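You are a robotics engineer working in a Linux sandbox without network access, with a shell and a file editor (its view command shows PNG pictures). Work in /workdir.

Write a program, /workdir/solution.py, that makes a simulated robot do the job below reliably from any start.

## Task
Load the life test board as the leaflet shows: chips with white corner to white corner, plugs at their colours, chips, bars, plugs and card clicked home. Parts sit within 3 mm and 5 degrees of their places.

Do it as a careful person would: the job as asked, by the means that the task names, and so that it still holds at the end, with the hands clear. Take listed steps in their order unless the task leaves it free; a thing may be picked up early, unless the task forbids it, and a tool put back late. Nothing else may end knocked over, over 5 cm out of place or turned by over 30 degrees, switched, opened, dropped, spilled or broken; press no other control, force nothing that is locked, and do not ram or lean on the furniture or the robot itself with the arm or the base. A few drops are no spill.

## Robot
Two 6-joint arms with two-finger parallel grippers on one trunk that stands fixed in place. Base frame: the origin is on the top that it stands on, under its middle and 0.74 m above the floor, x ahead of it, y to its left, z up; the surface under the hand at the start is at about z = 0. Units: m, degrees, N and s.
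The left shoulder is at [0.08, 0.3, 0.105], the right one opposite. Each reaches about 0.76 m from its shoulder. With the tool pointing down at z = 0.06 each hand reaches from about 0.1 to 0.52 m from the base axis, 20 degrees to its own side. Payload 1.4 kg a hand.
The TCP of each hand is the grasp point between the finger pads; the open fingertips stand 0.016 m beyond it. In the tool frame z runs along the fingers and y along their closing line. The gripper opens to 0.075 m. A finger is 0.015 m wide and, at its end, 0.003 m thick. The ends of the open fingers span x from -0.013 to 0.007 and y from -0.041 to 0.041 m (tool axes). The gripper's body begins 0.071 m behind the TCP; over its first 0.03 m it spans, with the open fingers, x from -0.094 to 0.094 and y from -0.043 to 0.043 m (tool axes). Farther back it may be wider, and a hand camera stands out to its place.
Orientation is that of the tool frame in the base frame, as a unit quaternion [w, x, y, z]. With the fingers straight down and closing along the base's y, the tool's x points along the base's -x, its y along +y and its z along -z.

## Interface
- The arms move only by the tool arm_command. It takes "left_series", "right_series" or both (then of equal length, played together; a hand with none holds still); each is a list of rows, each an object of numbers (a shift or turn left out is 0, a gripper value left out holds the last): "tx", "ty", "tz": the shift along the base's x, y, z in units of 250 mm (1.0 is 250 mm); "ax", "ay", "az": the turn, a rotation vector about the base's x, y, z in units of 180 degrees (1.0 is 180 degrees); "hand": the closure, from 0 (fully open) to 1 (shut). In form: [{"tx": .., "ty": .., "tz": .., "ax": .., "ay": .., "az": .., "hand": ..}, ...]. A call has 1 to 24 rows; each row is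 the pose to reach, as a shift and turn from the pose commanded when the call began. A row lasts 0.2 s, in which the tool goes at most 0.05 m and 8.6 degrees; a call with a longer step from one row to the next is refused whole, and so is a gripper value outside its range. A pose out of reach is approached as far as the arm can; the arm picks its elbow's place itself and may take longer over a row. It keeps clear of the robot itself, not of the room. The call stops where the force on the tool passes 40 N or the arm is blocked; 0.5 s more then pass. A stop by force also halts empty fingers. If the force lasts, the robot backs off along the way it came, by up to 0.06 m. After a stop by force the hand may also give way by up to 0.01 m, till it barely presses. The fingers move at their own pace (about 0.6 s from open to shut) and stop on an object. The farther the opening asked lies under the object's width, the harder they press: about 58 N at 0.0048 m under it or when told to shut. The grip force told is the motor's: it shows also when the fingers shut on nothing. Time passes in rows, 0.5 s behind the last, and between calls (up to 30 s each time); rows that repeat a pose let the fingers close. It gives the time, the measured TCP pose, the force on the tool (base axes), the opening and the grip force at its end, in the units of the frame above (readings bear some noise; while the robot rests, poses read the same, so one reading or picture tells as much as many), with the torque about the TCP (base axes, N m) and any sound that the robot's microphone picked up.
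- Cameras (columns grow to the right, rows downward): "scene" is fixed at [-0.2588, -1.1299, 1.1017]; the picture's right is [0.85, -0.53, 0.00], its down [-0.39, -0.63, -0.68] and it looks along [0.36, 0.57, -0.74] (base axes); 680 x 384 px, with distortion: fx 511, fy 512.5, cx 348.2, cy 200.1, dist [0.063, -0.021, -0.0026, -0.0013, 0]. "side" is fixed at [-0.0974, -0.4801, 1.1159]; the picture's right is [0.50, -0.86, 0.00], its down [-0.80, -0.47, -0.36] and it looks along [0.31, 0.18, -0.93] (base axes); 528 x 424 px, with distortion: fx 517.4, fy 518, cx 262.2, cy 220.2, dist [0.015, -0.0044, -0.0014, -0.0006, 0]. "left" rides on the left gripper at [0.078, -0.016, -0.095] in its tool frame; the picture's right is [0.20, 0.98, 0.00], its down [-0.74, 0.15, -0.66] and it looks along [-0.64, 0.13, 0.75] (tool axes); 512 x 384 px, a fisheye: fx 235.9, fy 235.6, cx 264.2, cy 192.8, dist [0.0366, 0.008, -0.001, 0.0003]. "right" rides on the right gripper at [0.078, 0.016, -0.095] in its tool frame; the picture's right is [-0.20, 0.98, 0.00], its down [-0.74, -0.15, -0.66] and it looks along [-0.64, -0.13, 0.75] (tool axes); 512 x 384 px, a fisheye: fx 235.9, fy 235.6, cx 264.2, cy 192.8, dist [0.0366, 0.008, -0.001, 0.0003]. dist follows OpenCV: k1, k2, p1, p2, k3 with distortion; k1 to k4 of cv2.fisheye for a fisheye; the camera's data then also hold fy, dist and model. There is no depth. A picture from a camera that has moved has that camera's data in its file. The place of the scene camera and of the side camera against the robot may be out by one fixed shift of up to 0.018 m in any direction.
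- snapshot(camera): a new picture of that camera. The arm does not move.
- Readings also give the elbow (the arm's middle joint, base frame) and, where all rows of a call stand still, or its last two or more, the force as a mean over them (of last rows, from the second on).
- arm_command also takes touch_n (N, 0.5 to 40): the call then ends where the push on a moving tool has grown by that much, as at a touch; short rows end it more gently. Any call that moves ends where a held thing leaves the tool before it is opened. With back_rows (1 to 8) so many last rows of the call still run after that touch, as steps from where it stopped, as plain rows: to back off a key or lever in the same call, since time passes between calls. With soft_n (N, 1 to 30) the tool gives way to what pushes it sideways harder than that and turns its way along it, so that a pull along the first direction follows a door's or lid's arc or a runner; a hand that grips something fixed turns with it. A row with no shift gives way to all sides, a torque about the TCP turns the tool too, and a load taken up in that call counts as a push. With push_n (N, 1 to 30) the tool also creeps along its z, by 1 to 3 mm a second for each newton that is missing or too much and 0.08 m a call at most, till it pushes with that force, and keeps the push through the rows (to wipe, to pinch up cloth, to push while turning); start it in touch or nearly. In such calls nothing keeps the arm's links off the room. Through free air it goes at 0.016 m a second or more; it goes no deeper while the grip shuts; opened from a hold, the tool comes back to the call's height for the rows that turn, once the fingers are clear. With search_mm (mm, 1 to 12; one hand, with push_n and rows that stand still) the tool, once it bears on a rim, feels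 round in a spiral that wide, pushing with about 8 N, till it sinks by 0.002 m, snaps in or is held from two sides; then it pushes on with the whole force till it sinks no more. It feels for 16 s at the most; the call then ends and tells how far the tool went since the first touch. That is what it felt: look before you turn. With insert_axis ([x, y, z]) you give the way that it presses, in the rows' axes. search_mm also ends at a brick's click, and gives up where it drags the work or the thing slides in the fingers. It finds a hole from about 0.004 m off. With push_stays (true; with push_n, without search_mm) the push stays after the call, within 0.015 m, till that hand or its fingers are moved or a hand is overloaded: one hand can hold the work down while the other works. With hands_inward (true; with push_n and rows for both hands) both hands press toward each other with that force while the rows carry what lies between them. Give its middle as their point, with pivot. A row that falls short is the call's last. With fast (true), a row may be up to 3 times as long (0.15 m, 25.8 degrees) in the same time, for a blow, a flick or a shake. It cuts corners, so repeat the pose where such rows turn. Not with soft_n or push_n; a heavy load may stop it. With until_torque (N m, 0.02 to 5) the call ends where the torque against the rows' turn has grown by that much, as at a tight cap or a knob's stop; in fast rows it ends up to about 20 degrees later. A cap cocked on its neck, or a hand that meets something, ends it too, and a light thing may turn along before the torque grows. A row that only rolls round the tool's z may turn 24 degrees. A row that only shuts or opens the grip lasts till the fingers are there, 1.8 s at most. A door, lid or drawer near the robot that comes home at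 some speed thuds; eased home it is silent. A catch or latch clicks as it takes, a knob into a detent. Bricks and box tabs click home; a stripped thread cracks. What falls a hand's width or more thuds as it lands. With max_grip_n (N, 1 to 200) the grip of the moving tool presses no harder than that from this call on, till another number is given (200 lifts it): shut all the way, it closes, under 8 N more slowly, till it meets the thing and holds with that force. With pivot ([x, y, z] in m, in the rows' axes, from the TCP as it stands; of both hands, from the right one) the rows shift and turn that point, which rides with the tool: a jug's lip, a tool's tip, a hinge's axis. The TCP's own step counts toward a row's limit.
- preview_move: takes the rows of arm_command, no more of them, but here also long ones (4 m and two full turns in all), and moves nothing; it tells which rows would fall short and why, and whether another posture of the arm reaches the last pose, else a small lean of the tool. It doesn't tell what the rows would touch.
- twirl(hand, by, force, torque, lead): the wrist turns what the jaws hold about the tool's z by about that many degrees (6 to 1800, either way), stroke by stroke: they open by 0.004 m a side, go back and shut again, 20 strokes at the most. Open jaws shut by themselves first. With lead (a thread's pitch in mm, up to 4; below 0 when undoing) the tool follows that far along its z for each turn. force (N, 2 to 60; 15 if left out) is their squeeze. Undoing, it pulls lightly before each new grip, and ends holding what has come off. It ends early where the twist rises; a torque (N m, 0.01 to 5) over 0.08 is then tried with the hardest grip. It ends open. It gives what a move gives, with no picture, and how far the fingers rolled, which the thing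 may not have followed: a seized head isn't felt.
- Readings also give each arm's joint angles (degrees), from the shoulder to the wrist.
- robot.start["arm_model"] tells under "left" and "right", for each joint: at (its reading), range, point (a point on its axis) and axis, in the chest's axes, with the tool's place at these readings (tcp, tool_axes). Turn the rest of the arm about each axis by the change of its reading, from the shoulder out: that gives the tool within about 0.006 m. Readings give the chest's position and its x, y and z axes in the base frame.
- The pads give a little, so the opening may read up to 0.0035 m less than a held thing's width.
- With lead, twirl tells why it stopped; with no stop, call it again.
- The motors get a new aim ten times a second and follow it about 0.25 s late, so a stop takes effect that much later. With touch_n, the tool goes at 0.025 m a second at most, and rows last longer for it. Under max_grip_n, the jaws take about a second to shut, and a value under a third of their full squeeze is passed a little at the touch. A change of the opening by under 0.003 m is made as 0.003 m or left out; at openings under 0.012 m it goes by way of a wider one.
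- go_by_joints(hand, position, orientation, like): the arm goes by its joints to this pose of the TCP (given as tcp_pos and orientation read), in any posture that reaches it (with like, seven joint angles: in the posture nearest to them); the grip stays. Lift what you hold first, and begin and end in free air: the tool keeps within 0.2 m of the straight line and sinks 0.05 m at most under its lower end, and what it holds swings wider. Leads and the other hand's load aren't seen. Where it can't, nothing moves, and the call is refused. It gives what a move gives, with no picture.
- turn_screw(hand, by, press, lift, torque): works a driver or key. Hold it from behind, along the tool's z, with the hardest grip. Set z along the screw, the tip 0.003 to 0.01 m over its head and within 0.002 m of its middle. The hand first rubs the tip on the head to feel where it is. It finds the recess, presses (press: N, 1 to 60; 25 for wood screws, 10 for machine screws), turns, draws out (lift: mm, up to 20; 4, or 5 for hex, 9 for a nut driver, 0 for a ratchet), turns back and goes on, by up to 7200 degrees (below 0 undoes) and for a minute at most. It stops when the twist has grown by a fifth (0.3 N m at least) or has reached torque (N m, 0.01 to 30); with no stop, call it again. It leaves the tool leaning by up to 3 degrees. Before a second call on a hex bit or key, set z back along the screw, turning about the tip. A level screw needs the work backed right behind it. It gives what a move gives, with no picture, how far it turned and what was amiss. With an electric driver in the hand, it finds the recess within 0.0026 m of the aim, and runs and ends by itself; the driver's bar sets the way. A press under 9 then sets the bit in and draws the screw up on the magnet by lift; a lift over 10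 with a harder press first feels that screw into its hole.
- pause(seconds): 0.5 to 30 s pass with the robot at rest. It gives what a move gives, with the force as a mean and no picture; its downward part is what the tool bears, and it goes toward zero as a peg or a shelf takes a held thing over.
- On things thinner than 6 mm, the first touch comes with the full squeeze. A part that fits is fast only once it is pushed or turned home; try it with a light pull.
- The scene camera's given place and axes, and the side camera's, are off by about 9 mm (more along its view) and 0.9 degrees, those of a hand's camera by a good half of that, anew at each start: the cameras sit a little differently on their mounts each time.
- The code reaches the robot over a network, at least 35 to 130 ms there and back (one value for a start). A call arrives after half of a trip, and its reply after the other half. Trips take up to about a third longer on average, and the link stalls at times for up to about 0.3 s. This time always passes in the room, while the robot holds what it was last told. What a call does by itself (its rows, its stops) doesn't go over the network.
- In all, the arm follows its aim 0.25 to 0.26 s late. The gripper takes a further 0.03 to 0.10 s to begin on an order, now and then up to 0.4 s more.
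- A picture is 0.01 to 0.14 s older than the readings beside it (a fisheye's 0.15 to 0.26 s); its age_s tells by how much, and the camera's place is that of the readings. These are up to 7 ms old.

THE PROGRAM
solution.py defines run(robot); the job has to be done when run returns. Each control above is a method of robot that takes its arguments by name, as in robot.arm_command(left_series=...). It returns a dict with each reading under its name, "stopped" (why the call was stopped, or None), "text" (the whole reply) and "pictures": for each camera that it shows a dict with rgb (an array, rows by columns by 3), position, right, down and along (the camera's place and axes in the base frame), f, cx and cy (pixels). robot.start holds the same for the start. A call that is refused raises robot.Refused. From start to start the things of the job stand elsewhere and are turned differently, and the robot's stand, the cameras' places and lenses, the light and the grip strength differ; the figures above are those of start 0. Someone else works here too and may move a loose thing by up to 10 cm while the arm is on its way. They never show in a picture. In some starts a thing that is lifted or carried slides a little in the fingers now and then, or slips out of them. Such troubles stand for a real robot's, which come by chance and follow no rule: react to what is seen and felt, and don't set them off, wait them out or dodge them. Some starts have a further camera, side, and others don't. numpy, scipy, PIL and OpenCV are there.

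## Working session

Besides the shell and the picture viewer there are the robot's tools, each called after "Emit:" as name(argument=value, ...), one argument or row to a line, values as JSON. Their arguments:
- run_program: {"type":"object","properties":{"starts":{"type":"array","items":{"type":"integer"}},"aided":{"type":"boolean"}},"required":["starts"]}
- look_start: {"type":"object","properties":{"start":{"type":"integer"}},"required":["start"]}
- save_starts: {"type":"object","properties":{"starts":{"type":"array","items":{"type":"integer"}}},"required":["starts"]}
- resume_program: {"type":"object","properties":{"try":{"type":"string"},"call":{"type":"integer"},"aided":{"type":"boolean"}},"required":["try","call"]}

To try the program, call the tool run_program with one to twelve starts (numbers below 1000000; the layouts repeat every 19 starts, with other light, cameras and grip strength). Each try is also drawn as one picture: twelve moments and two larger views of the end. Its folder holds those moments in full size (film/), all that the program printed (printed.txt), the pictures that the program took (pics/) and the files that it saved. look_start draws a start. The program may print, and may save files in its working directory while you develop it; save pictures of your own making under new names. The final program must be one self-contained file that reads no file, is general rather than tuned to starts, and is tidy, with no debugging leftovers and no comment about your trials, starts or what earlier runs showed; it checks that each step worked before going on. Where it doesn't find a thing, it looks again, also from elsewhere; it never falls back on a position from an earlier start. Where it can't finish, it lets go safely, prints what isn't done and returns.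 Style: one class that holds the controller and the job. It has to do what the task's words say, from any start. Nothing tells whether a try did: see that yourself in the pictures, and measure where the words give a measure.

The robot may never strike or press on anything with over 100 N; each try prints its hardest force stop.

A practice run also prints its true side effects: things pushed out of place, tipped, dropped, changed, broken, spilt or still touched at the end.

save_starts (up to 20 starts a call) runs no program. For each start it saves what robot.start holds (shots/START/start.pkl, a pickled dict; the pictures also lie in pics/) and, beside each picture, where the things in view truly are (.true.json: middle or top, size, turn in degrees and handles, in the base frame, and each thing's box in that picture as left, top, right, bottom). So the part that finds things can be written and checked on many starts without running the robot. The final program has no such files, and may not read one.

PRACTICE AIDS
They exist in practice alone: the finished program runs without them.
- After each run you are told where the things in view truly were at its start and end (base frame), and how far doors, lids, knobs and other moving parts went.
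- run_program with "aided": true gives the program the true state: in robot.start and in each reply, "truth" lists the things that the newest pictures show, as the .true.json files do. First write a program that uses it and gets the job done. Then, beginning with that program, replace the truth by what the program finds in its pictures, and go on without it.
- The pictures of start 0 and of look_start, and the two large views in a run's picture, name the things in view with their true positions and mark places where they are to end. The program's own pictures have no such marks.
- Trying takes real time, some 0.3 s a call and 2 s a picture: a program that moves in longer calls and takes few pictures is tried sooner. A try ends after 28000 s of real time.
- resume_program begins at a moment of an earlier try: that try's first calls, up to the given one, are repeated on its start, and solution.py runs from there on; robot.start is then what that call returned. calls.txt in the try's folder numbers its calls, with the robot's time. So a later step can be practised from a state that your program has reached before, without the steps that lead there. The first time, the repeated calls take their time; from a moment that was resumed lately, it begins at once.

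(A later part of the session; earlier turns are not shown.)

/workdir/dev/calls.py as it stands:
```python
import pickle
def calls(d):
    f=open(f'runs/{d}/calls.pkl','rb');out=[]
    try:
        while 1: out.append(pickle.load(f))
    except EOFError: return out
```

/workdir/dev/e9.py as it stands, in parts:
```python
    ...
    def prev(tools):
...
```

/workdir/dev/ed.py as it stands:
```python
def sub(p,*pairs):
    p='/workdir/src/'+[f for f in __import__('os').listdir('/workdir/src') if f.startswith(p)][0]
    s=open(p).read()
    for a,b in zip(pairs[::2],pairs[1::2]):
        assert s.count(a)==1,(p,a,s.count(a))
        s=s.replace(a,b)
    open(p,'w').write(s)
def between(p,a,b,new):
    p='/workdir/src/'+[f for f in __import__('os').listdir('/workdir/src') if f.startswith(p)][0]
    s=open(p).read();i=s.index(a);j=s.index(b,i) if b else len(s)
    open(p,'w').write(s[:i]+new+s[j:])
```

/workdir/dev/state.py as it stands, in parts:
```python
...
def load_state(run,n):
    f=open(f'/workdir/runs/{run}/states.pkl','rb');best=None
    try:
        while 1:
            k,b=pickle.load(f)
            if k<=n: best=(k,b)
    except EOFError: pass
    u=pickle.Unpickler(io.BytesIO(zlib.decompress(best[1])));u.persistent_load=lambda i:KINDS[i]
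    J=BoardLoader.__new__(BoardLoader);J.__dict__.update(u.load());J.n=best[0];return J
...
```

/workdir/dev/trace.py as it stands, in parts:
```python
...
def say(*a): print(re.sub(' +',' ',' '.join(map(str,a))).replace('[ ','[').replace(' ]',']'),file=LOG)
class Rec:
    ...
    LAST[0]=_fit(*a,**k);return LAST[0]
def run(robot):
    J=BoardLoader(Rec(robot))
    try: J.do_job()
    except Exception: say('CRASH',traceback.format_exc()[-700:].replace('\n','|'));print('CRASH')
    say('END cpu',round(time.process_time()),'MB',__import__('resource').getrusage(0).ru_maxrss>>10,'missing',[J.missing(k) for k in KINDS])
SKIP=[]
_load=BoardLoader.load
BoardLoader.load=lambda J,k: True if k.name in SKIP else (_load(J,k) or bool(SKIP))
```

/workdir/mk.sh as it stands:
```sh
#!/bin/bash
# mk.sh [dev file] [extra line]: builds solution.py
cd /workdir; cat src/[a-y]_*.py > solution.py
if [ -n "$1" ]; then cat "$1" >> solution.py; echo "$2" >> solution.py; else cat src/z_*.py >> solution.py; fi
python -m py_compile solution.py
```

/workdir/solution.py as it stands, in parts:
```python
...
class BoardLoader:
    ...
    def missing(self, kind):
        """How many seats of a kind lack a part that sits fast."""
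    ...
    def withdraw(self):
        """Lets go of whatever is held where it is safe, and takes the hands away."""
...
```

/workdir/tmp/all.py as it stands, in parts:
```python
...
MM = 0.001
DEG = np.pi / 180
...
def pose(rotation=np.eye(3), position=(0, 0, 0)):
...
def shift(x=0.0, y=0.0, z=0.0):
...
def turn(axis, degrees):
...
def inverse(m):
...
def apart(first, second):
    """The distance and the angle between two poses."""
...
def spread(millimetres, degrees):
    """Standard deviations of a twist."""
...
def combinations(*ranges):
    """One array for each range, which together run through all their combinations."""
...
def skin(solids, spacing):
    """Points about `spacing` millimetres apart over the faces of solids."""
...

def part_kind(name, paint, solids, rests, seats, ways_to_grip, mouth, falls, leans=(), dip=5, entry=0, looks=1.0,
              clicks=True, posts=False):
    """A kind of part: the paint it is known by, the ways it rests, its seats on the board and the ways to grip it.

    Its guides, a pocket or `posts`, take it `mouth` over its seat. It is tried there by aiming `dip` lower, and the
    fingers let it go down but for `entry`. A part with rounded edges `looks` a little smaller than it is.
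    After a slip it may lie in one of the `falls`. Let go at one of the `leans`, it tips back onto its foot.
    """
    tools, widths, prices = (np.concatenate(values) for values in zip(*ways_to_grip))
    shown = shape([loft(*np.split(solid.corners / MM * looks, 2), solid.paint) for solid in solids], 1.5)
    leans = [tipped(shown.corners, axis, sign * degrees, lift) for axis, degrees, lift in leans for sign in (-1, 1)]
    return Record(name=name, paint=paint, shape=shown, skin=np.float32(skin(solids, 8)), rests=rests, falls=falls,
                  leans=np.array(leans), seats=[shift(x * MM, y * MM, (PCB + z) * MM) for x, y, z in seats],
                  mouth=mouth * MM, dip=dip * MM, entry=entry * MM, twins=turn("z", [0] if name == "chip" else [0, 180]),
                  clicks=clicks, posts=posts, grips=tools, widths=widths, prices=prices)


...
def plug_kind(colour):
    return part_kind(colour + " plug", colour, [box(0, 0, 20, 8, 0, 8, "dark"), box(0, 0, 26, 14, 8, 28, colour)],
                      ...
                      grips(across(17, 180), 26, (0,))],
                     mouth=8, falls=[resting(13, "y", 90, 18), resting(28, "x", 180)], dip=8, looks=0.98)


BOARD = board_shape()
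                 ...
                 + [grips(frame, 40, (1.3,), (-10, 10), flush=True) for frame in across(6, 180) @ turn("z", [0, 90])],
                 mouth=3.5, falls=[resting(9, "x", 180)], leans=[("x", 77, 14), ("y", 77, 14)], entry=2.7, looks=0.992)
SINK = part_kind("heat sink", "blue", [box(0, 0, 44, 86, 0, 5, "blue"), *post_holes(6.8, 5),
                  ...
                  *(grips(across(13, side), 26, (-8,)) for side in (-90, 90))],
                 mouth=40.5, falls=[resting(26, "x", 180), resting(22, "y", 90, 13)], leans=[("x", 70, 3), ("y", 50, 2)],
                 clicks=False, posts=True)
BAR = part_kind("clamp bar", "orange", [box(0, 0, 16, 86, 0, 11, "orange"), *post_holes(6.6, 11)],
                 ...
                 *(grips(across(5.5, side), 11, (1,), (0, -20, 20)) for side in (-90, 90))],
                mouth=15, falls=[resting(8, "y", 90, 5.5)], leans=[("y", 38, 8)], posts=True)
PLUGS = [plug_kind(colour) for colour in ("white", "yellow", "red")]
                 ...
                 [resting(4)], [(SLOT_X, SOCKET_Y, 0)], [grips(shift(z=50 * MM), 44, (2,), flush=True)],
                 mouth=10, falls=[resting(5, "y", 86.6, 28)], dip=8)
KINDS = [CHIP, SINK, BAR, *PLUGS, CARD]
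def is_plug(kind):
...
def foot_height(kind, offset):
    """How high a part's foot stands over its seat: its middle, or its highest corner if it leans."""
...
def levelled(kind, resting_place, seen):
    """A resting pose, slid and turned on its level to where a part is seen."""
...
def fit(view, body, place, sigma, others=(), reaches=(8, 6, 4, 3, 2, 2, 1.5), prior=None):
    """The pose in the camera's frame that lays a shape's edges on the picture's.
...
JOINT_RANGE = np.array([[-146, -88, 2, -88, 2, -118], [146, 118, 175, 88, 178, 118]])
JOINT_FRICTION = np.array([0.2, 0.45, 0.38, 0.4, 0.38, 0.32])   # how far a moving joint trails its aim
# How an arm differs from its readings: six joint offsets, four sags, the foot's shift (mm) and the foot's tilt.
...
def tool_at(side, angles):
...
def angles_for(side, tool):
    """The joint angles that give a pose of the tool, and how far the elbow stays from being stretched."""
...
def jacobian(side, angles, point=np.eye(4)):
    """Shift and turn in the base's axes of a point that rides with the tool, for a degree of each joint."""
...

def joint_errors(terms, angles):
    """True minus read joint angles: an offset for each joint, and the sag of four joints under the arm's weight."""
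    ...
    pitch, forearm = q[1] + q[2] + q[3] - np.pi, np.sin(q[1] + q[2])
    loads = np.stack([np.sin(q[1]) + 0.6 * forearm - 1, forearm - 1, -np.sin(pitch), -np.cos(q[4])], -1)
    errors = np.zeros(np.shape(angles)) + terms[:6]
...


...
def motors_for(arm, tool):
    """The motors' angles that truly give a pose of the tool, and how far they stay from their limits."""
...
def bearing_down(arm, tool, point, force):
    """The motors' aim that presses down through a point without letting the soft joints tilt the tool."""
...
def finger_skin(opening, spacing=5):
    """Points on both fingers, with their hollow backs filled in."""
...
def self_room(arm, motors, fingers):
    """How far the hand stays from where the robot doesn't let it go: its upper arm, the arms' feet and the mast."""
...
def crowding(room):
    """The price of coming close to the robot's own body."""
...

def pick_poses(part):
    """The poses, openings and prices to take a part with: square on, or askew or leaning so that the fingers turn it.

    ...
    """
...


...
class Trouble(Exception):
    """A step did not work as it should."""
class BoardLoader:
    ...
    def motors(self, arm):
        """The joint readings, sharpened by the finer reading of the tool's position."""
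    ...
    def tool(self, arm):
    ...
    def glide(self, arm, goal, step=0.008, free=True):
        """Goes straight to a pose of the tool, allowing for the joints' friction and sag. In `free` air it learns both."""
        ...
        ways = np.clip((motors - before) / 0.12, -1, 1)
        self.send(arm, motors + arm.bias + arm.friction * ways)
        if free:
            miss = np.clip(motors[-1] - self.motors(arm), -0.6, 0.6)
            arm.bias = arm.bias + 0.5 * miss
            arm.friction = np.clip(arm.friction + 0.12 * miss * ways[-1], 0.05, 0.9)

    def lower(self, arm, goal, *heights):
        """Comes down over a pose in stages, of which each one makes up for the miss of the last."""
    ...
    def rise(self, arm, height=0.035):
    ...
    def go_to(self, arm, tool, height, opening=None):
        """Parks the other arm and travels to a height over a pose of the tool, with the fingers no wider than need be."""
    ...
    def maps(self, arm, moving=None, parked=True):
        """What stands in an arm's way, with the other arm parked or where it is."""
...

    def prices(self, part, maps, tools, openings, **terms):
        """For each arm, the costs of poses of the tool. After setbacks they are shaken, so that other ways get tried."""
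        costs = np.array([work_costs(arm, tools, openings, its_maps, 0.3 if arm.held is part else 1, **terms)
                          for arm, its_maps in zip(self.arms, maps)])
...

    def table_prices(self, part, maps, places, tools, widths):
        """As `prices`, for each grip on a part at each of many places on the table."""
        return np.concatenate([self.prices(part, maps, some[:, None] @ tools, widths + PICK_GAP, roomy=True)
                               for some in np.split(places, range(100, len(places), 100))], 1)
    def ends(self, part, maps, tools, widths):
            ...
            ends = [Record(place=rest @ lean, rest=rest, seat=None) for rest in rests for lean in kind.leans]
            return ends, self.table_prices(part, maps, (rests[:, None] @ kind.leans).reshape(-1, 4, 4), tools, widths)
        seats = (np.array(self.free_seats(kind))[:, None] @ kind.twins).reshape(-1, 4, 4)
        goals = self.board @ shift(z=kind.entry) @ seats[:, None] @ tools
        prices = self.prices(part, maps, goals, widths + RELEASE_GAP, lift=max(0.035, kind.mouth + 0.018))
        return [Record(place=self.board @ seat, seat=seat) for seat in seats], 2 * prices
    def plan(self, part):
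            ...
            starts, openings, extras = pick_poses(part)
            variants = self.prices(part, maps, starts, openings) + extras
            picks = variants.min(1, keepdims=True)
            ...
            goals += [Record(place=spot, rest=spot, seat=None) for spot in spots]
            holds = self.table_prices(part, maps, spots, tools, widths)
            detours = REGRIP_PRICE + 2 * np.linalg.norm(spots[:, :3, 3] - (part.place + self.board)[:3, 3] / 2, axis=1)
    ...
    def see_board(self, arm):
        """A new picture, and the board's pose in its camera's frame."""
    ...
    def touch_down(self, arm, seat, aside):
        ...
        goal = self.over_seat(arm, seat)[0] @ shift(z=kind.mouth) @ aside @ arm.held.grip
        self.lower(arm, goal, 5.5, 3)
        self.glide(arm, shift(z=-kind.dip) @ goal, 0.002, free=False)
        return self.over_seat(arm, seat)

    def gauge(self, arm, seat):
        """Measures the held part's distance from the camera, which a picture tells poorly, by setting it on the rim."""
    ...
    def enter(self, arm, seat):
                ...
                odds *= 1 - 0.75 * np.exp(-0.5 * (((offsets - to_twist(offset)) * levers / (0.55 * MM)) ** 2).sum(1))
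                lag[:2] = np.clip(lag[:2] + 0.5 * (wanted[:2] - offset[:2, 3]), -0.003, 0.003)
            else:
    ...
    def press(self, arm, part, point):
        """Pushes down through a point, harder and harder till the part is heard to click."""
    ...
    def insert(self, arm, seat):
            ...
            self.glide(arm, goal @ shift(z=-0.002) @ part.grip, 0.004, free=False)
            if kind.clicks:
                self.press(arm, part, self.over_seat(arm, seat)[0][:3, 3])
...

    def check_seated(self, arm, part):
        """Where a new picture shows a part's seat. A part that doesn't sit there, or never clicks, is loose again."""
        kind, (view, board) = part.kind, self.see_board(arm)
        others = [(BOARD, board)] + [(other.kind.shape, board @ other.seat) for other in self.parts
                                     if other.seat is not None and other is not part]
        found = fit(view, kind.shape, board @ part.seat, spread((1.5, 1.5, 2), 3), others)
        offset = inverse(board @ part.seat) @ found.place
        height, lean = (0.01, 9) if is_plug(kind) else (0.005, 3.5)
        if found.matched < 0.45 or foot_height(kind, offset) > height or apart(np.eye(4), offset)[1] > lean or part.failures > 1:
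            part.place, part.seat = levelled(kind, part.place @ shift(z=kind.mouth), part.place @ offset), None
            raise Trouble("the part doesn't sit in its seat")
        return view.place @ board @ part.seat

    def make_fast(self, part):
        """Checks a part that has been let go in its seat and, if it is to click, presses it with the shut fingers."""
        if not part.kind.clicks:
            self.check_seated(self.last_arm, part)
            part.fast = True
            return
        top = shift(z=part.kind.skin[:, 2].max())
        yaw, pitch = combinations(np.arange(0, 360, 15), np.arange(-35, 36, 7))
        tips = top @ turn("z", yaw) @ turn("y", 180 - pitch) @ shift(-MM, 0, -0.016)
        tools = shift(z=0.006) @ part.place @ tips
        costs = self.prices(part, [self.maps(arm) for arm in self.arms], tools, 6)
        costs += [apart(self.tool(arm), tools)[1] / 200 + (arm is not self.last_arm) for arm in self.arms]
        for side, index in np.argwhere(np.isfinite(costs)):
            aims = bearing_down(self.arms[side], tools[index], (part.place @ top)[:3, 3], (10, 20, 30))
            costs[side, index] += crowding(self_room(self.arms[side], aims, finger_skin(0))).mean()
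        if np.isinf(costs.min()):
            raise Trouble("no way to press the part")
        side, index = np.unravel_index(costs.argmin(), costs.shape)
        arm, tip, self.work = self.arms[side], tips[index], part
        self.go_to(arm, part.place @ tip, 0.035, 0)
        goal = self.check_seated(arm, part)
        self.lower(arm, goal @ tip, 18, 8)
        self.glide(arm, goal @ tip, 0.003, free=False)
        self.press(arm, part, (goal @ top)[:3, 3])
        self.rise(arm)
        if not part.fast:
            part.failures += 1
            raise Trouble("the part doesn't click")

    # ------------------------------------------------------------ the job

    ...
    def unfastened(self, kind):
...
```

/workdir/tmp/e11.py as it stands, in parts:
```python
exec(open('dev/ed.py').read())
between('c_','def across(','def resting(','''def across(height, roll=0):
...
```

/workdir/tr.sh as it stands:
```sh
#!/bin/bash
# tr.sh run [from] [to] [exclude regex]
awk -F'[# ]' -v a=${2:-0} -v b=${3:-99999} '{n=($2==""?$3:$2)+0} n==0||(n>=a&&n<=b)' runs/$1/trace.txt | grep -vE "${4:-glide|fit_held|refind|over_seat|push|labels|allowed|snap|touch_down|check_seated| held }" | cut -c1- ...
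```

View /workdir/tmp/o.png

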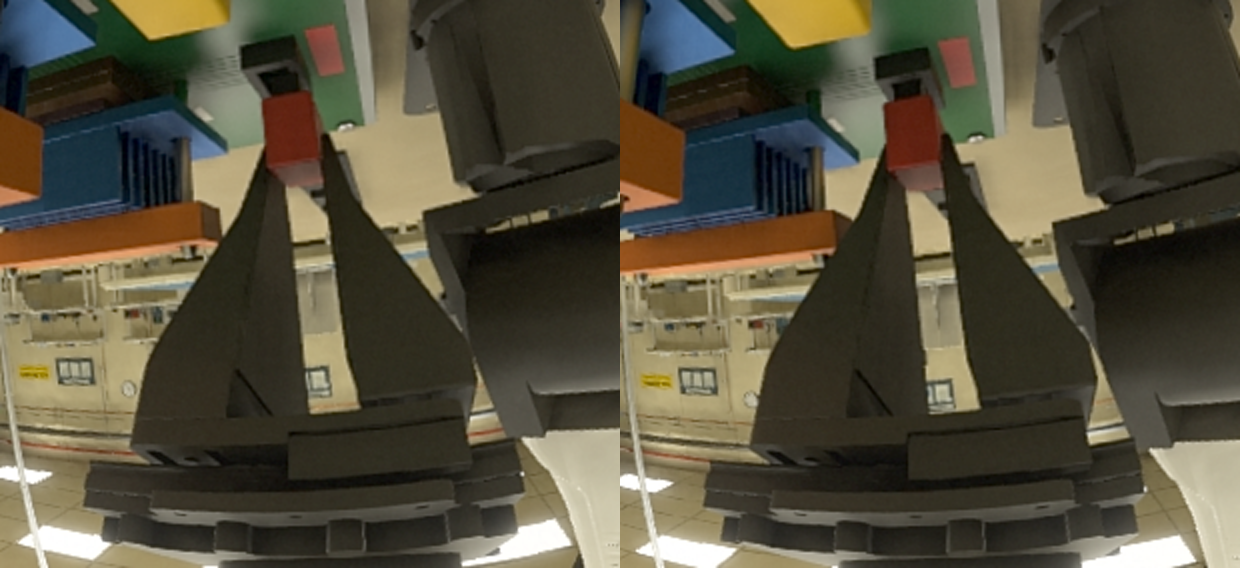

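```bash
cd /workdir; W=100 ./tr.sh 034_start148 724 800 "labels|fit_held|push" ; python - <<'E'
exec(open('pre.py').read()); exec(open('dev/state.py').read())
C=calls('034_start148');J=load_state('034_start148',722);a=J.arms[1];print(a.friction,a.bias)
J2=load_state('034_start148',856);print(J2.arms[1].friction,J2.arms[1].bias)
T=tool_at('right',a.aim)
for n in range(J.n+1,800):
    if C[n][0]=='arm_command':
        r=C[n][1]['right_series'][-1]
        T=pose(Rotation.from_rotvec(np.array([r['ax'],r['ay'],r['az']])*np.pi).as_matrix()@T[:3,:3],T[:3,3]+.25*np.array([r['tx'],r['ty'],r['tz']]))
        J.reading=C[n][2];q=angles_for('right',T)[0];m=J.motors(a);print(n,q[0].round(2),m[0].round(2),(q-m).round(2))
E
```

```text
#724 t971 over_seat [-5. -3.4 69.4 -0.3 -0.2 -0.4] m0.84
#725 t972 glide free off [1.6 -1.7 3.9] rot [0.1 -0.3 0.1] F [0.1, -3.3, -0.4]
#726 t974 glide free off [1.6 -0.6 -7.4] rot [0. 0.8 0.2] F [1.0, 3.1, -0.3]
#728 t975 over_seat [0.3 -2.1 7.9 0.1 1.3 0.9] m0.88
#729 t976 glide free off [-1. -1. -5.1] rot [-0. 0.7 -0.1] F [-0.1, -2.2, -1.4]
#730 t977 glide free off [0.8 0.1 -2.1] rot [-0. 0.3 0.1] F [0.5, 0.7, -0.8]
#731 t978 glide touch off [-0.5 2.8 7.7] rot [0. -0.7 -0.1] F [1.2, 3.5, 2.1]
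#733 t980 over_seat [6.8 4.3 8. -0.2 -1.2 -0.2] m0.85
#733 t980 touch_down red plug RIM [7. 4.3 -0. -0.2 -1.2 -0.2]
#734 t981 glide touch off [0.3 0.3 0.9] rot [-0. -0.1 -0.] F [-1.0, -1.5, -0.9]
#736 t982 over_seat [7.1 4.3 18.4 -0.2 -1.4 -0.1] m0.84
#737 t983 glide free off [-2.6 -1.2 -2.4] rot [0. 0.5 0.] F [0.7, 1.3, 0.0]
#738 t984 glide free off [-0.9 0.2 0.8] rot [0.1 0. 0.1] F [-0.2, 2.3, 0.2]
#739 t986 glide touch off [-0. 2.7 8.4] rot [-0.1 -1.1 -0.2] F [0.7, 5.3, 2.5]
#741 t987 over_seat [3.8 2.7 8.1 -0.3 -1. 0.4] m0.80
#741 t987 touch_down red plug [0. 0. 0.] [4. 2.7 0.1 -0.3 -1. 0.4]
#742 t988 glide touch off [-0.2 0.9 -1.2] rot [0. -0.2 -0.] F [-0.6, -2.0, -0.7]
#744 t989 over_seat [4.8 2.6 16.4 -0.2 -1.3 0.4] m0.86
#745 t990 glide free off [0.4 0.6 -0.6] rot [-0. -0.2 0.] F [0.4, -1.6, -1.0]
#746 t991 glide free off [-0.3 1.2 1.7] rot [-0. -0.3 -0.1] F [0.2, 1.3, 0.1]
#747 t993 glide touch off [-1.3 5.1 8.] rot [-0.3 -1.5 -0.1] F [0.1, 3.5, 2.0]
#749 t994 over_seat [4.1 1. 7.9 0.3 -1.5 0.5] m0.76
#749 t994 touch_down red plug [-1.9 -1.3 0.] [4.4 1.1 -0.1 0.3 -1.5 0.5]
#750 t995 glide touch off [-0.8 0.3 0.2] rot [-0.2 -0.1 -0.] F [-1.1, -2.4, -1.3]
#752 t996 over_seat [4.3 1.2 16.8 0.3 -1.7 0.5] m0.82
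#753 t997 glide free off [0.3 1.2 5.] rot [0. -0.4 -0.2] F [-0.3, 0.7, 0.0]
#754 t998 glide free off [-0.5 2.5 6.2] rot [-0. -0.7 0.] F [1.5, 4.9, 2.1]
#755 t1000 glide touch off [0.4 3.6 7.5] rot [0.1 -1.5 -0.1] F [-0.2, -0.8, 1.2]
#757 t1001 over_seat [1.8 -2.2 8.3 -0.4 -1.6 0.1] m0.81
#757 t1001 touch_down red plug [-3. -1.9 0.] [2. -2.2 0.3 -0.4 -1.6 0.1]
#758 t1002 glide touch off [-0.4 -0.1 -3.4] rot [-0.1 0.1 -0.1] F [-1.3, -1.1, -1.5]
#760 t1003 over_seat [1.4 -2.1 13.5 -0.1 -1.4 0.1] m0.91
#761 t1004 glide free off [-1.2 1.5 3.6] rot [0. -0.8 -0.2] F [0.2, 0.2, 0.6]
#762 t1005 glide free off [1.8 0.9 4.1] rot [0.1 -0.6 0.2] F [0.2, 0.9, -0.5]
#763 t1007 glide touch off [0.5 4.5 6.9] rot [0.1 -1.4 -0.2] F [0.1, -1.3, 4.2]
#765 t1008 over_seat [2.5 -2.7 8.2 -0.1 -1.6 0.] m0.78
#765 t1008 touch_down red plug [-3. -0.8 0.] [2.7 -2.7 0.2 -0.1 -1.6 0.]
#766 t1010 glide touch off [0.2 -1.9 -4.1] rot [-0. 0.5 0.2] F [-1.1, -5.0, -1.5]
#768 t1010 over_seat [0.2 -2.3 12.9 -0.2 -1.2 -0.] m0.85
#769 t1012 glide free off [0.5 0. 1.] rot [0.1 -0.3 -0.2] F [-0.1, -1.6, -0.8]
#770 t1012 glide free off [0.6 -0. 3.3] rot [0.1 -0.3 -0.2] F [0.5, 0.3, 0.5]
#771 t1014 glide touch off [0.6 4.1 6.9] rot [0.2 -1.2 -0.] F [0.2, 0.4, 3.4]
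#773 t1016 over_seat [2.1 -2.7 7.9 0.6 -1.4 -0.2] m0.84
#773 t1016 touch_down red plug [-3. 0.6 0.] [2.3 -2.6 -0.1 0.6 -1.4 -0.2]
#774 t1017 glide touch off [0.4 -2. -0.9] rot [-0.1 0.4 0.1] F [-1.1, -6.0, -2.7]
#776 t1018 over_seat [0.6 -2.4 17.4 -0.1 -1.2 -0.2] m0.82
#777 t1019 glide free off [1.2 0.2 0.6] rot [0.2 -0.1 0.] F [0.5, 1.8, -0.1]
#778 t1020 glide free off [0.5 0.6 0.6] rot [0. -0.1 0.1] F [0.3, 0.8, 0.9]
#779 t1021 glide touch off [1.2 3.9 7.6] rot [0.2 -1.2 0.] F [0.6, 0.2, 0.9]
#781 t1022 over_seat [1.7 -0.4 7.9 -0.1 -1.2 -0.2] m0.84
#781 t1022 touch_down red plug [-3. 1.9 0.] [1.9 -0.4 -0.1 -0.1 -1.2 -0.2]
#782 t1024 glide touch off [1.9 -1. -1.1] rot [0. 0.2 0.2] F [-0.8, -0.8, -0.3]
#784 t1025 over_seat [0.9 -0.2 15.8 -0. -1.1 -0.2] m0.83
#785 t1026 glide free off [1. 0.8 -2.1] rot [0.2 0.2 0.1] F [-0.2, -1.9, -0.1]
#786 t1027 glide free off [0.9 1.5 -2.4] rot [-0.1 -0.1 -0.] F [1.1, 3.2, 1.3]
#787 t1028 glide touch off [0.5 2.6 8.3] rot [0.1 -1. 0.] F [-0.2, 3.2, 3.1]
#789 t1029 over_seat [-0.3 0.3 7.9 0.1 -0.8 -0.1] m0.90
#789 t1029 touch_down red plug [-3. 2.1 0.] [-0.2 0.3 -0.1 0.1 -0.8 -0.1]
#790 t1030 glide touch off [0.2 -2.2 -4.3] rot [-0.1 0.6 0.] F [-0.9, -1.9, -1.2]
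#792 t1032 over_seat [-2.8 0.7 12.8 0.1 -0.2 -0.1] m0.90
#793 t1033 glide free off [-1. -0.9 -0.7] rot [0.1 0.1 -0.1] F [0.6, -0.5, -0.1]
#794 t1033 glide free off [-0.9 1.3 -0.5] rot [-0.2 -0. -0.] F [0.5, 2.0, 1.2]
#795 t1035 glide touch off [1.1 2.6 7.7] rot [-0. -1. -0.] F [-0.3, 3.1, 2.7]
#797 t1036 over_seat [0.9 2.3 7.9 0. -1.1 0.2] m0.88
#797 t1036 touch_down red plug [-2.6 1.5 0.] [1. 2.3 -0.1 0. -1.1 0.2]
#798 t1037 glide touch off [-1.2 -2.9 -4.4] rot [-0.1 0.8 0.] F [-0.8, -5.4, -1.9]
#800 t1038 over_seat [-2.4 2.8 12.7 0. -0.4 0.2] m0.81
END cpu 178 MB 373 missing [0, 0, 0, 0, 0, 0, 0]
[0.201 0.51  0.436 0.421 0.34  0.17 ] [-0.088 -0.136 -0.064 -0.089 -0.049  0.061]
[0.251 0.872 0.388 0.405 0.234 0.288] [ 0.051 -0.165  0.056  0.093 -0.016  0.104]
722 80.5 80.18 [ 0.32  1.27 -1.81  0.14  0.2   0.35]
725 80.66 80.33 [ 0.33  1.26 -1.37  0.56 -0.29  0.2 ]
726 80.87 80.48 [ 0.39 -1.25  0.28 -0.5   0.29  0.27]
729 81.55 81.36 [ 0.2  -1.28  0.25 -0.7   0.19  0.36]
730 81.02 81.14 [-0.12 -1.5   0.64 -0.86 -0.31  0.32]
731 81.5 81.32 [ 0.18 -1.34  1.92 -1.49  0.15  0.26]
734 81.34 81.26 [ 0.08  0.22 -0.59  0.29 -0.02  0.18]
737 80.51 80.96 [-0.44 -0.56  0.14  0.19 -0.6  -0.24]
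738 80.34 80.78 [-0.44 -0.92  0.48 -0.98 -0.64 -0.39]
739 80.36 80.68 [-0.32 -0.65  0.83 -0.75 -0.4  -0.18]
742 80.5 80.71 [-0.21  0.12 -1.2   0.82 -0.31 -0.14]
745 79.82 80.16 [-0.34 -0.69  0.05  0.61 -0.38 -0.23]
746 80.25 80.27 [-0.02 -0.44  0.49 -0.71  0.12 -0.01]
747 80.06 80.3 [-0.24 -0.57  1.03 -0.16  0.37 -0.01]
750 80.12 80.31 [-0.19 -0.04 -0.9   0.66 -0.02 -0.06]
753 79.76 80.13 [-0.37 -0.27  0.53 -0.2   0.2  -0.15]
754 80.08 80.21 [-0.13 -0.82  1.75 -1.38  0.04  0.13]
755 79.95 80.17 [-0.22  0.09  0.73 -0.14  0.13 -0.26]
758 79.98 80.2 [-0.22 -0.34 -0.95  0.62 -0.13 -0.03]
761 80.38 80.44 [-0.05  0.85 -0.88  0.82  0.24  0.11]
762 79.86 80.12 [-0.25  0.86 -0.28  0.37  0.06 -0.03]
763 80.44 80.35 [ 0.09  1.13  1.12 -0.14  0.28 -0.05]
766 80.2 80.3 [-0.1   0.18 -1.28  0.66 -0.1  -0.18]
769 80.6 80.46 [ 0.14  1.19 -1.16  0.97  0.24  0.32]
770 80.49 80.45 [ 0.04  1.4  -0.88  0.33 -0.05  0.43]
771 80.59 80.52 [ 0.07  1.41  1.25 -0.35 -0.06  0.28]
774 80.41 80.41 [-0.01  0.75 -1.03  0.37 -0.02  0.08]
777 80.93 80.69 [ 0.24  1.26 -0.92  0.86  0.18  0.27]
778 80.93 80.73 [ 0.21  0.52  0.75 -0.65 -0.4   0.13]
779 80.96 80.72 [ 0.24 -0.04  1.49 -0.47  0.04  0.02]
782 80.69 80.5 [ 0.19  0.75 -1.01  0.8  -0.06  0.09]
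785 81.05 80.78 [ 0.27  0.61 -0.14  0.5   0.05 -0.11]
786 80.9 80.71 [ 0.19 -1.22  1.04 -0.4  -0.33  0.13]
787 81.15 80.78 [ 0.37 -0.66  1.74 -0.71  0.27  0.24]
790 80.81 80.71 [ 0.1   0.26 -1.14  0.9  -0.05  0.22]
793 81.16 80.97 [ 0.2   0.99 -1.08  1.08  0.04  0.06]
794 80.64 80.9 [-0.26  0.47  0.26 -0.62 -0.26  0.03]
795 80.79 80.73 [ 0.06 -0.7   1.66 -0.57  0.37  0.11]
798 80.67 80.8 [-0.13  0.2  -1.2   0.8  -0.15  0.04]
```

```bash
cd /workdir; cat > tmp/y9.py <<'E'
exec(open('pre.py').read()); exec(open('dev/state.py').read())
D={}
for d in sorted(glob.glob('runs/03*_start*')):
    run=d[5:]
    try: C=calls(run)
    except Exception: continue
    J=load_state(run,80);free={int(l.split()[0][1:]) for l in open(d+'/trace.txt') if ' glide free' in l}
    T={};prev={}
    for n in range(1,len(C)):
        name,k,o=C[n]
        if isinstance(o,str): continue
        if name=='go_by_joints':
            w,x,y,z=k['orientation'];T[k['hand']]=pose(Rotation.from_quat([x,y,z,w]).as_matrix(),k['position'])
        if name=='arm_command':
            s='left' if 'left_series' in k else 'right';r=k[s+'_series'][-1];a=J.arms[s=='right']
            T[s]=pose(Rotation.from_rotvec(np.array([r['ax'],r['ay'],r['az']])*np.pi).as_matrix()@T[s][:3,:3],T[s][:3,3]+.25*np.array([r['tx'],r['ty'],r['tz']]))
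            J.reading=o;q=angles_for(s,T[s])[0];m=J.motors(a)
            if s in prev: D.setdefault((run,s),[]).append(np.r_[n,n in free,q,m,m-prev[s]])
            prev[s]=m
D={k:np.array(v) for k,v in D.items()};pickle.dump(D,open('tmp/fric.pkl','wb'))
E
python tmp/y9.py; cat > tmp/y10.py <<'E'
import pickle,numpy as np
np.set_printoptions(precision=2,suppress=True,linewidth=200)
D=pickle.load(open('tmp/fric.pkl','rb'));R=np.pi/180
for k,a in D.items():
    a=a[a[:,1]>0]
    if len(a)<40: continue
    q,m,d=a[:,2:8],a[:,8:14],a[:,14:20];o=[]
    load=np.sin(m[:,1]*R)+.6*np.sin((m[:,1]+m[:,2])*R)
    for j in range(6):
        s=np.abs(d[:,j])>.15;w=np.sign(d[s,j])
        A=np.c_[np.ones(s.sum()),w] if j not in(0,1) else np.c_[np.ones(s.sum()),w,w*load[s]]
        c=np.linalg.lstsq(A,(q-m)[s,j],rcond=None)[0];o+=[c,round((A@c-(q-m)[s,j]).std(),2)]
    print(k[0][4:],k[1][0],load.max().round(1),*o)
E
python tmp/y10.py | tr -s ' '
```

```text
start100 l 1.5 [ 0.03 0.24 -0.01] 0.18 [-0.1 0.41 0.41] 0.23 [-0.08 0.59] 0.4 [-0.05 0.66] 0.4 [-0.03 0.4 ] 0.17 [0.03 0.31] 0.2
start105 r 1.3 [ 0.17 0.29 -0.18] 0.47 [-0.26 0.41 0.26] 0.42 [0.88 0.13] 0.69 [-0.36 0.7 ] 0.74 [-0.15 0.46] 0.46 [0.05 0.3 ] 0.46
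start106 l 1.5 [0.01 0.12 0.09] 0.18 [-0.15 0.33 0.5 ] 0.24 [-0.24 0.62] 0.3 [0.11 0.45] 0.24 [0. 0.54] 0.17 [-0.02 0.29] 0.24
start106 r 1.2 [-0.04 0.25 -0.08] 0.21 [-0.09 0.49 0.18] 0.22 [0.23 0.23] 0.24 [-0.32 0.32] 0.26 [-0.07 0.38] 0.19 [-0.11 0.36] 0.27
start107 l 1.2 [ 0.04 0.25 -0.09] 0.17 [0.02 0.45 0.31] 0.23 [-0.26 0.65] 0.26 [-0.27 0.42] 0.24 [0. 0.43] 0.18 [0.01 0.32] 0.16
start107 r 1.4 [-0.09 0.24 -0.11] 0.19 [0.03 0.47 0.14] 0.22 [-0.11 0.49] 0.21 [0. 0.53] 0.23 [-0.02 0.43] 0.22 [-0.04 0.26] 0.23
start109 l 1.4 [-0. 0.19 -0.02] 0.18 [-0.17 0.26 0.55] 0.25 [-0.05 0.51] 0.23 [0.15 0.69] 0.23 [-0.04 0.33] 0.2 [0.02 0.3 ] 0.19
start110 l 1.4 [0.03 0.11 0.02] 0.22 [0.01 0.24 0.46] 0.22 [-0.16 0.56] 0.23 [-0.28 0.28] 0.22 [0.1 0.34] 0.18 [0.03 0.34] 0.23
start114 r 1.4 [-0.11 0.46 -0.19] 0.43 [-0.01 0.37 0.38] 0.27 [0.23 0.49] 0.29 [-0.04 0.44] 0.32 [-0.07 0.47] 0.33 [-0.12 0.37] 0.46
start116 r 1.5 [-0.02 0.11 0.02] 0.2 [-0.03 0.35 0.35] 0.2 [-0.1 0.46] 0.24 [-0.2 0.21] 0.24 [0.01 0.5 ] 0.22 [0.03 0.2 ] 0.21
start117 r 1.4 [-0.04 0.28 -0.04] 0.21 [0.01 0.28 0.37] 0.3 [-0.13 0.5 ] 0.3 [-0.06 0.44] 0.25 [0.02 0.46] 0.22 [-0.05 0.3 ] 0.23
start128 l 1.4 [0.05 0.11 0.06] 0.18 [-0.21 0.36 0.39] 0.25 [-0.04 0.43] 0.29 [0.02 0.48] 0.25 [-0.02 0.39] 0.15 [0.06 0.31] 0.21
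start129 l 1.4 [0.04 0.11 0.02] 0.16 [-0.05 0.22 0.46] 0.2 [0.13 0.32] 0.24 [-0.15 0.45] 0.22 [0.04 0.28] 0.17 [0.01 0.39] 0.19
start129 r 1.4 [-0.04 0.18 0.04] 0.16 [-0.17 0.49 0.37] 0.23 [0.12 0.38] 0.37 [-0.17 0.5 ] 0.31 [0.01 0.42] 0.2 [0. 0.27] 0.21
start118 r 1.4 [0. 0.16 0.04] 0.17 [-0.07 0.3 0.38] 0.21 [-0.14 0.5 ] 0.29 [-0.13 0.42] 0.25 [-0. 0.47] 0.21 [-0.01 0.21] 0.23
start121 r 1.4 [ 0.1 0.16 -0.02] 0.2 [-0.22 0.37 0.5 ] 0.26 [-0.03 0.57] 0.34 [-0.15 0.5 ] 0.28 [0.05 0.34] 0.18 [0.13 0.29] 0.22
start122 r 1.4 [-0. 0.12 0.08] 0.16 [-0.11 0.31 0.54] 0.18 [-0.13 0.49] 0.24 [-0.14 0.4 ] 0.21 [0. 0.36] 0.17 [-0.09 0.27] 0.17
start144 l 1.5 [0.02 0.06 0.1 ] 0.21 [-0.02 0.29 0.54] 0.24 [-0.15 0.57] 0.35 [-0.05 0.44] 0.27 [-0.04 0.48] 0.24 [0.02 0.28] 0.2
start144 r 1.2 [-0.08 0.3 -0.07] 0.21 [0.1 0.1 0.59] 0.23 [-0.1 0.55] 0.21 [-0.31 0.31] 0.26 [-0.01 0.4 ] 0.15 [-0.15 0.38] 0.3
start147 l 1.4 [0.02 0.12 0.08] 0.15 [-0.01 0.33 0.28] 0.23 [-0.16 0.4 ] 0.36 [-0.02 0.41] 0.26 [0. 0.35] 0.17 [0.03 0.26] 0.2
start147 r 1.4 [0.01 0.15 0.05] 0.19 [-0.08 0.39 0.44] 0.26 [-0.03 0.43] 0.37 [-0.03 0.46] 0.31 [-0.03 0.48] 0.27 [-0.06 0.28] 0.15
start148 l 1.4 [0.02 0.1 0.06] 0.19 [0.06 0.2 0.49] 0.26 [-0.12 0.5 ] 0.25 [-0.03 0.6 ] 0.22 [0.04 0.36] 0.13 [0.06 0.36] 0.21
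start148 r 1.4 [-0.01 0.17 0.05] 0.15 [-0.1 0.31 0.51] 0.24 [0.02 0.5 ] 0.42 [-0.05 0.59] 0.33 [-0.04 0.32] 0.17 [-0.01 0.22] 0.19
```

```bash
cd /workdir; cat > tmp/y11.py <<'E'
exec(open('pre.py').read())
D=pickle.load(open('tmp/fric.pkl','rb'));R=np.pi/180
D={k:a[a[:,1]>0] for k,a in D.items() if a[:,1].sum()>20 and k[0][-3:] not in('105','114')}
JJ={k:np.array([jacobian(k[1],m,shift(z=.025))[:3] for m in a[:,8:14]]) for k,a in D.items()}
def ev(f0,lf,gb,gf,decay=1):
    E=[];L=[]
    for k,a in D.items():
        b=np.zeros(6);f=np.array(f0,float)
        for r,Jm in zip(a,JJ[k]):
            q,m,d=r[2:8],r[8:14],r[14:20];w=np.clip(d/.12,-1,1)
            fo=np.sin((m[1]+m[2])*R);load=np.sin(m[1]*R)+.6*fo
            miss=(q-m)-b-(f+np.array([0,lf[0]*abs(load),lf[1]*fo,0,0,0]))*w
            E.append(Jm@miss);L.append(load);miss=miss.clip(-.6,.6)
            b=b*decay+gb*miss;f=np.clip(f+gf*miss*w,.05,.9)
    E=np.array(E)/MM;L=np.array(L)
    return np.sqrt((E**2).mean(0)).round(2),np.sqrt((E[L>1.1]**2).mean(0)).round(2)
print('old',ev([0.2, 0.45, 0.38, 0.4, 0.38, 0.32],(0,0),.5,.12))
for gb in (0,.1,.2,.3,.5):
  for gf in (0,.04,.12):
    print(gb,gf,ev([0.16, 0.32, 0.48, 0.45, 0.4, 0.3],(.43,0),gb,gf))
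E
python tmp/y11.py
```

```text
old (array([1.26, 1.14, 2.25]), array([1.37, 1.3 , 3.66]))
0 0 (array([1.35, 1.28, 2.28]), array([1.45, 1.45, 3.84]))
0 0.04 (array([1.22, 1.16, 2.22]), array([1.34, 1.33, 3.72]))
0 0.12 (array([1.22, 1.16, 2.22]), array([1.36, 1.35, 3.69]))
0.1 0 (array([1.22, 1.11, 2.16]), array([1.35, 1.27, 3.6 ]))
0.1 0.04 (array([1.2 , 1.11, 2.14]), array([1.32, 1.26, 3.56]))
0.1 0.12 (array([1.2 , 1.12, 2.14]), array([1.34, 1.29, 3.54]))
0.2 0 (array([1.22, 1.12, 2.16]), array([1.37, 1.3 , 3.62]))
0.2 0.04 (array([1.2 , 1.11, 2.15]), array([1.34, 1.29, 3.59]))
0.2 0.12 (array([1.21, 1.13, 2.15]), array([1.35, 1.31, 3.58]))
0.3 0 (array([1.23, 1.12, 2.18]), array([1.38, 1.32, 3.65]))
0.3 0.04 (array([1.21, 1.11, 2.16]), array([1.34, 1.31, 3.61]))
0.3 0.12 (array([1.22, 1.13, 2.16]), array([1.35, 1.33, 3.6 ]))
0.5 0 (array([1.26, 1.15, 2.21]), array([1.38, 1.35, 3.7 ]))
0.5 0.04 (array([1.23, 1.13, 2.19]), array([1.34, 1.33, 3.65]))
0.5 0.12 (array([1.25, 1.14, 2.19]), array([1.35, 1.35, 3.63]))
```

```bash
cd /workdir; sed -i 's/            E.append(Jm@miss)/            miss*=np.abs(d)>.15;E.append(Jm@miss)/' tmp/y11.py; python tmp/y11.py; python - <<'E'
import glob,re,numpy as np
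E=[]
for f in glob.glob('runs/03*/trace.txt'):
    E+=[list(map(float,re.search(r'off \[(.*?)\]',l)[1].split())) for l in open(f) if 'glide free' in l]
E=np.array(E);print(np.sqrt((E**2).mean(0)),np.median(np.abs(E),0))
E
```

```text
old (array([1.02, 0.92, 1.91]), array([1.17, 1.21, 2.99]))
0 0 (array([1.13, 1.06, 1.86]), array([1.21, 1.32, 2.81]))
0 0.04 (array([0.97, 0.91, 1.81]), array([1.07, 1.17, 2.69]))
0 0.12 (array([0.97, 0.9 , 1.81]), array([1.09, 1.2 , 2.66]))
0.1 0 (array([0.95, 0.86, 1.73]), array([1.08, 1.12, 2.53]))
0.1 0.04 (array([0.94, 0.85, 1.71]), array([1.04, 1.11, 2.49]))
0.1 0.12 (array([0.94, 0.87, 1.71]), array([1.06, 1.15, 2.47]))
0.2 0 (array([0.96, 0.87, 1.72]), array([1.11, 1.14, 2.55]))
0.2 0.04 (array([0.94, 0.86, 1.71]), array([1.07, 1.13, 2.51]))
0.2 0.12 (array([0.95, 0.87, 1.72]), array([1.08, 1.16, 2.5 ]))
0.3 0 (array([0.97, 0.88, 1.73]), array([1.14, 1.17, 2.58]))
0.3 0.04 (array([0.95, 0.87, 1.72]), array([1.09, 1.15, 2.55]))
0.3 0.12 (array([0.96, 0.88, 1.73]), array([1.11, 1.17, 2.55]))
0.5 0 (array([1.  , 0.91, 1.76]), array([1.18, 1.22, 2.66]))
0.5 0.04 (array([0.98, 0.9 , 1.75]), array([1.14, 1.2 , 2.63]))
0.5 0.12 (array([1.  , 0.92, 1.76]), array([1.16, 1.21, 2.62]))
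[0.87015302 0.7607306  1.65308382] [0.5 0.5 0.7]
```

```bash
cd /workdir; cp -r src bak/src_i; python - <<'E'
exec(open('dev/ed.py').read())
sub('f_','''JOINT_FRICTION = np.array([0.2, 0.45, 0.38, 0.4, 0.38, 0.32])   # how far a moving joint trails its aim''',
'''JOINT_FRICTION = np.array([0.17, 0.32, 0.46, 0.44, 0.4, 0.3])   # how far a moving joint trails its aim
LOAD_FRICTION = np.array([0, 0.43, 0, 0, 0, 0])                 # and how much more as the arm reaches out''',
'''def joint_errors(''','''def shoulder_load(angles):
    return np.sin(angles[..., 1] * DEG) + 0.6 * np.sin((angles[..., 1] + angles[..., 2]) * DEG)


def joint_errors(''','np.sin(q[1]) + 0.6 * forearm - 1','shoulder_load(angles) - 1')
sub('m_','motors + arm.bias + arm.friction * ways)','motors + arm.bias + (arm.friction + LOAD_FRICTION * abs(shoulder_load(before))) * ways)',
'arm.bias + 0.5 * miss','arm.bias + 0.25 * miss','0.12 * miss * ways','0.06 * miss * ways')
sub('c_','''leans=(), dip=5, entry=0, looks=1.0,
              clicks=True, posts=False):''','''leans=(), dip=5, entry=0, catch=0,
              looks=1.0, posts=False):''',
'''    fingers let it go down but for `entry`. A part with rounded edges `looks` a little smaller than it is.
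''','''    fingers let it go down but for `entry`. A part that clicks stands `catch` over its seat till it is pressed.
    A part with rounded edges `looks` a little smaller than it is.
''','clicks=clicks, posts','catch=catch * MM, posts','dip=8, looks=0.98','dip=8, catch=5.3, looks=0.98','entry=2.7, looks','entry=2.7, catch=0.7, looks',
'leans=[("y", 38, 8)], posts','leans=[("y", 38, 8)], catch=1, posts','''("y", 50, 2)],
                 clicks=False, posts=True)''','''("y", 50, 2)],
                 posts=True)''','86.6, 28)], dip=8)','86.6, 28)], dip=8, catch=6)')
sub('g_','''def pick_poses(''','''def press_poses():
    """Poses of the tool that set the lowest corner of the shut fingertips on the origin."""
    yaw, pitch, roll = combinations(np.arange(0, 360, 15), np.arange(-42, 43, 7), np.arange(-24, 25, 8))
    corner = shift((1 + 5 * np.sign(pitch)) * MM, 2 * np.sign(roll) * MM, 0.016)
    return turn("z", yaw) @ turn("y", 180 - pitch) @ turn("x", roll) @ inverse(corner)


def pick_poses(''')
sub('p_','if kind.clicks:','if kind.catch:','''        self.lower(arm, goal, 5.5, 3)
''','''        self.lower(arm, goal, 5.5, 3)
        for _ in range(3):
            if np.hypot(*((self.tool(arm) - goal) @ inverse(arm.held.grip))[:2, 3]) > 0.9 * MM:
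                self.lower(arm, goal, 3)
''','lag[:2] + 0.5 * (wanted','lag[:2] + 0.35 * (wanted')
between('p_','    def check_seated(','    # ------------------------------------------------------------ the job','''    def check_seated(self, arm, part):
        """Where a new picture shows a part's seat. A part that doesn't sit there, or never clicks, is loose again."""
        kind, (view, board) = part.kind, self.see_board(arm)
        others = [(BOARD, board)] + [(other.kind.shape, board @ other.seat) for other in self.parts
                                     if other.seat is not None and other is not part]
        expected = board @ part.seat @ shift(z=kind.catch)
        found = fit(view, kind.shape, expected, spread((1.5, 1.5, 2), 3), others)
        offset = inverse(expected) @ found.place
        askew = foot_height(kind, offset) > 0.005 or apart(expected, found.place)[1] > (12 if is_plug(kind) else 3.5)
        if found.matched < 0.45 or askew or part.failures > 2:
            part.place, part.seat = levelled(kind, part.place @ shift(z=kind.mouth), part.place @ offset), None
            raise Trouble("the part doesn't sit in its seat")
        return view.place @ board @ part.seat

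    def plan_press(self, top):
        """The arm and the tool's pose against a part's top to press it with. The motors' aim lies far below then."""
        tips = press_poses()
        costs = self.prices(None, [self.maps(arm) for arm in self.arms], shift(z=0.003) @ top @ tips, 4)
        costs += [apart(self.tool(arm), top @ tips)[1] / 200 + (arm is not self.last_arm) for arm in self.arms]
        choices = []
        for side, index in zip(*np.unravel_index(np.argsort(costs, None)[:200], costs.shape)):
            arm, tip = self.arms[side], tips[index]
            room = self_room(arm, bearing_down(arm, top @ tip, top[:3, 3], (10, 20, 30)), finger_skin(0))
            choices.append((costs[side, index] + crowding(room - 5 * MM).mean(), arm, tip))
        cost, arm, tip = min(choices, key=lambda choice: choice[0])
        if np.isinf(cost):
            raise Trouble("no way to press the part")
        return arm, tip

    def make_fast(self, part):
        """Checks a part that has been let go in its seat and, if it is to click, presses it with the shut fingers."""
        if not part.kind.catch:
            self.check_seated(self.last_arm, part)
            part.fast = True
            return
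        top, self.work = shift(z=part.kind.skin[:, 2].max() + part.kind.catch), part
        arm, tip = self.plan_press(part.place @ top)
        self.go_to(arm, part.place @ top @ tip, 0.035, 0)
        goal = self.check_seated(arm, part) @ top
        self.lower(arm, goal @ tip, 18, 8, 4)
        self.glide(arm, goal @ tip, 0.003, free=False)
        self.press(arm, part, goal[:3, 3])
        self.rise(arm)
        if not part.fast:
            part.failures += 1
            raise Trouble("the part doesn't click")

''')
sub('o_','def prices(self, part, maps,','def prices(self, maps,','0.3 if arm.held is part else 1','0.3 if arm.held else 1',
'def table_prices(self, part, maps,','def table_prices(self, maps,','self.prices(part, maps, some','self.prices(maps, some',
'self.table_prices(part, maps, (rests','self.table_prices(maps, (rests','self.prices(part, maps, goals','self.prices(maps, goals',
'self.prices(part, maps, starts','self.prices(maps, starts','self.table_prices(part, maps, spots','self.table_prices(maps, spots')
sub('p_','self.prices(None, ','self.prices(')
E
cat > tmp/y5.py <<'E'
exec(open('pre.py').read()); exec(open('dev/state.py').read())
for run,n in (('034_start147',720),('034_start148',916),('031_start129',778),('031_start129',125),('034_start118',116)):
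    J=load_state(run,n);part=[p for k in KINDS for p in J.unfastened(k)][0]
    top=part.place@shift(z=part.kind.skin[:, 2].max() + part.kind.catch);t=time.time()
    arm,tip=J.plan_press(top)
    print(run,arm.side,(top@tip)[:3,2],motors_for(arm,top@tip)[0].round(),(self_room(arm, bearing_down(arm, top @ tip, top[:3, 3], (0,10, 20, 30,36)), finger_skin(0))/MM).round(),time.time()-t)
E
python tmp/y5.py
```

```text
034_start147 right [-0.092  0.657 -0.748] [77. 45. 62. 31. 75. 16.] [31. 16. 18. 31. 34.] 0.38616323471069336
034_start148 right [ 0.014  0.591 -0.807] [77. 49. 53. 42. 82. 29.] [39. 23. 15. 35. 43.] 0.26873779296875
031_start129 right [-0.124  0.604 -0.787] [77. 50. 49. 44. 74.  3.] [38. 27. 22. 27. 25.] 0.28388071060180664
031_start129 left [ 0.07   0.121 -0.99 ] [-39.  -6. 128.  61.  82.  -6.] [33. 35. 36. 38. 39.] 0.36095404624938965
034_start118 right [ 0.098 -0.099 -0.99 ] [ 20.  -6. 128.  57.  98. -26.] [52. 49. 47. 45. 43.] 0.32092738151550293
```

```bash
cd /workdir; cat > res.py <<'E'
"""res.py RUN n [extra]: builds a solution that goes on from the saved state"""
import sys,pickle,base64,subprocess
run,n=sys.argv[1],int(sys.argv[2]);f=open(f'runs/{run}/states.pkl','rb');best=None
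try:
    while 1:
        k,b=pickle.load(f)
        if k<=n and (not best or k>best[0]): best=(k,b)
except EOFError: pass
subprocess.run(['./mk.sh','dev/trace.py'])
open('solution.py','a').write(f'''
def run(robot):
    import base64
    u=pickle.Unpickler(io.BytesIO(zlib.decompress(base64.b64decode({base64.b64encode(best[1])!r}))));u.persistent_load=lambda i:KINDS[i]
    J=BoardLoader.__new__(BoardLoader);J.__dict__.update(u.load());J.robot=Rec(robot);J.robot.n={best[0]}
    for _ in range({best[0]}): pickle.dump(('none',{{}},{{}}),J.robot.f)
    for a in J.arms: a.friction=np.minimum(a.friction,[1,.4,1,1,1,1])
    try: PREP(J);all(J.load(k) for k in KINDS);J.withdraw()
    except Exception: say('CRASH',traceback.format_exc()[-700:].replace('\\n','|'));print('CRASH')
    say('END cpu',round(time.process_time()),'missing',[J.missing(k) for k in KINDS])
def PREP(J): pass
'''+(sys.argv[3] if len(sys.argv)>3 else '')+'\n')
print('call',best[0])
E
python res.py 034_start147 668; ls -la solution.py; sed -n 666,670p runs/034_start147/calls.txt
```

```text
call 668
-rw-r--r-- 1 agent agent 175650 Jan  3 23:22 solution.py
666 882.2 s arm_command
667 883.1 s arm_command
668 884.7 s arm_command
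669 888.8 s arm_command
670 893.2 s arm_command
```

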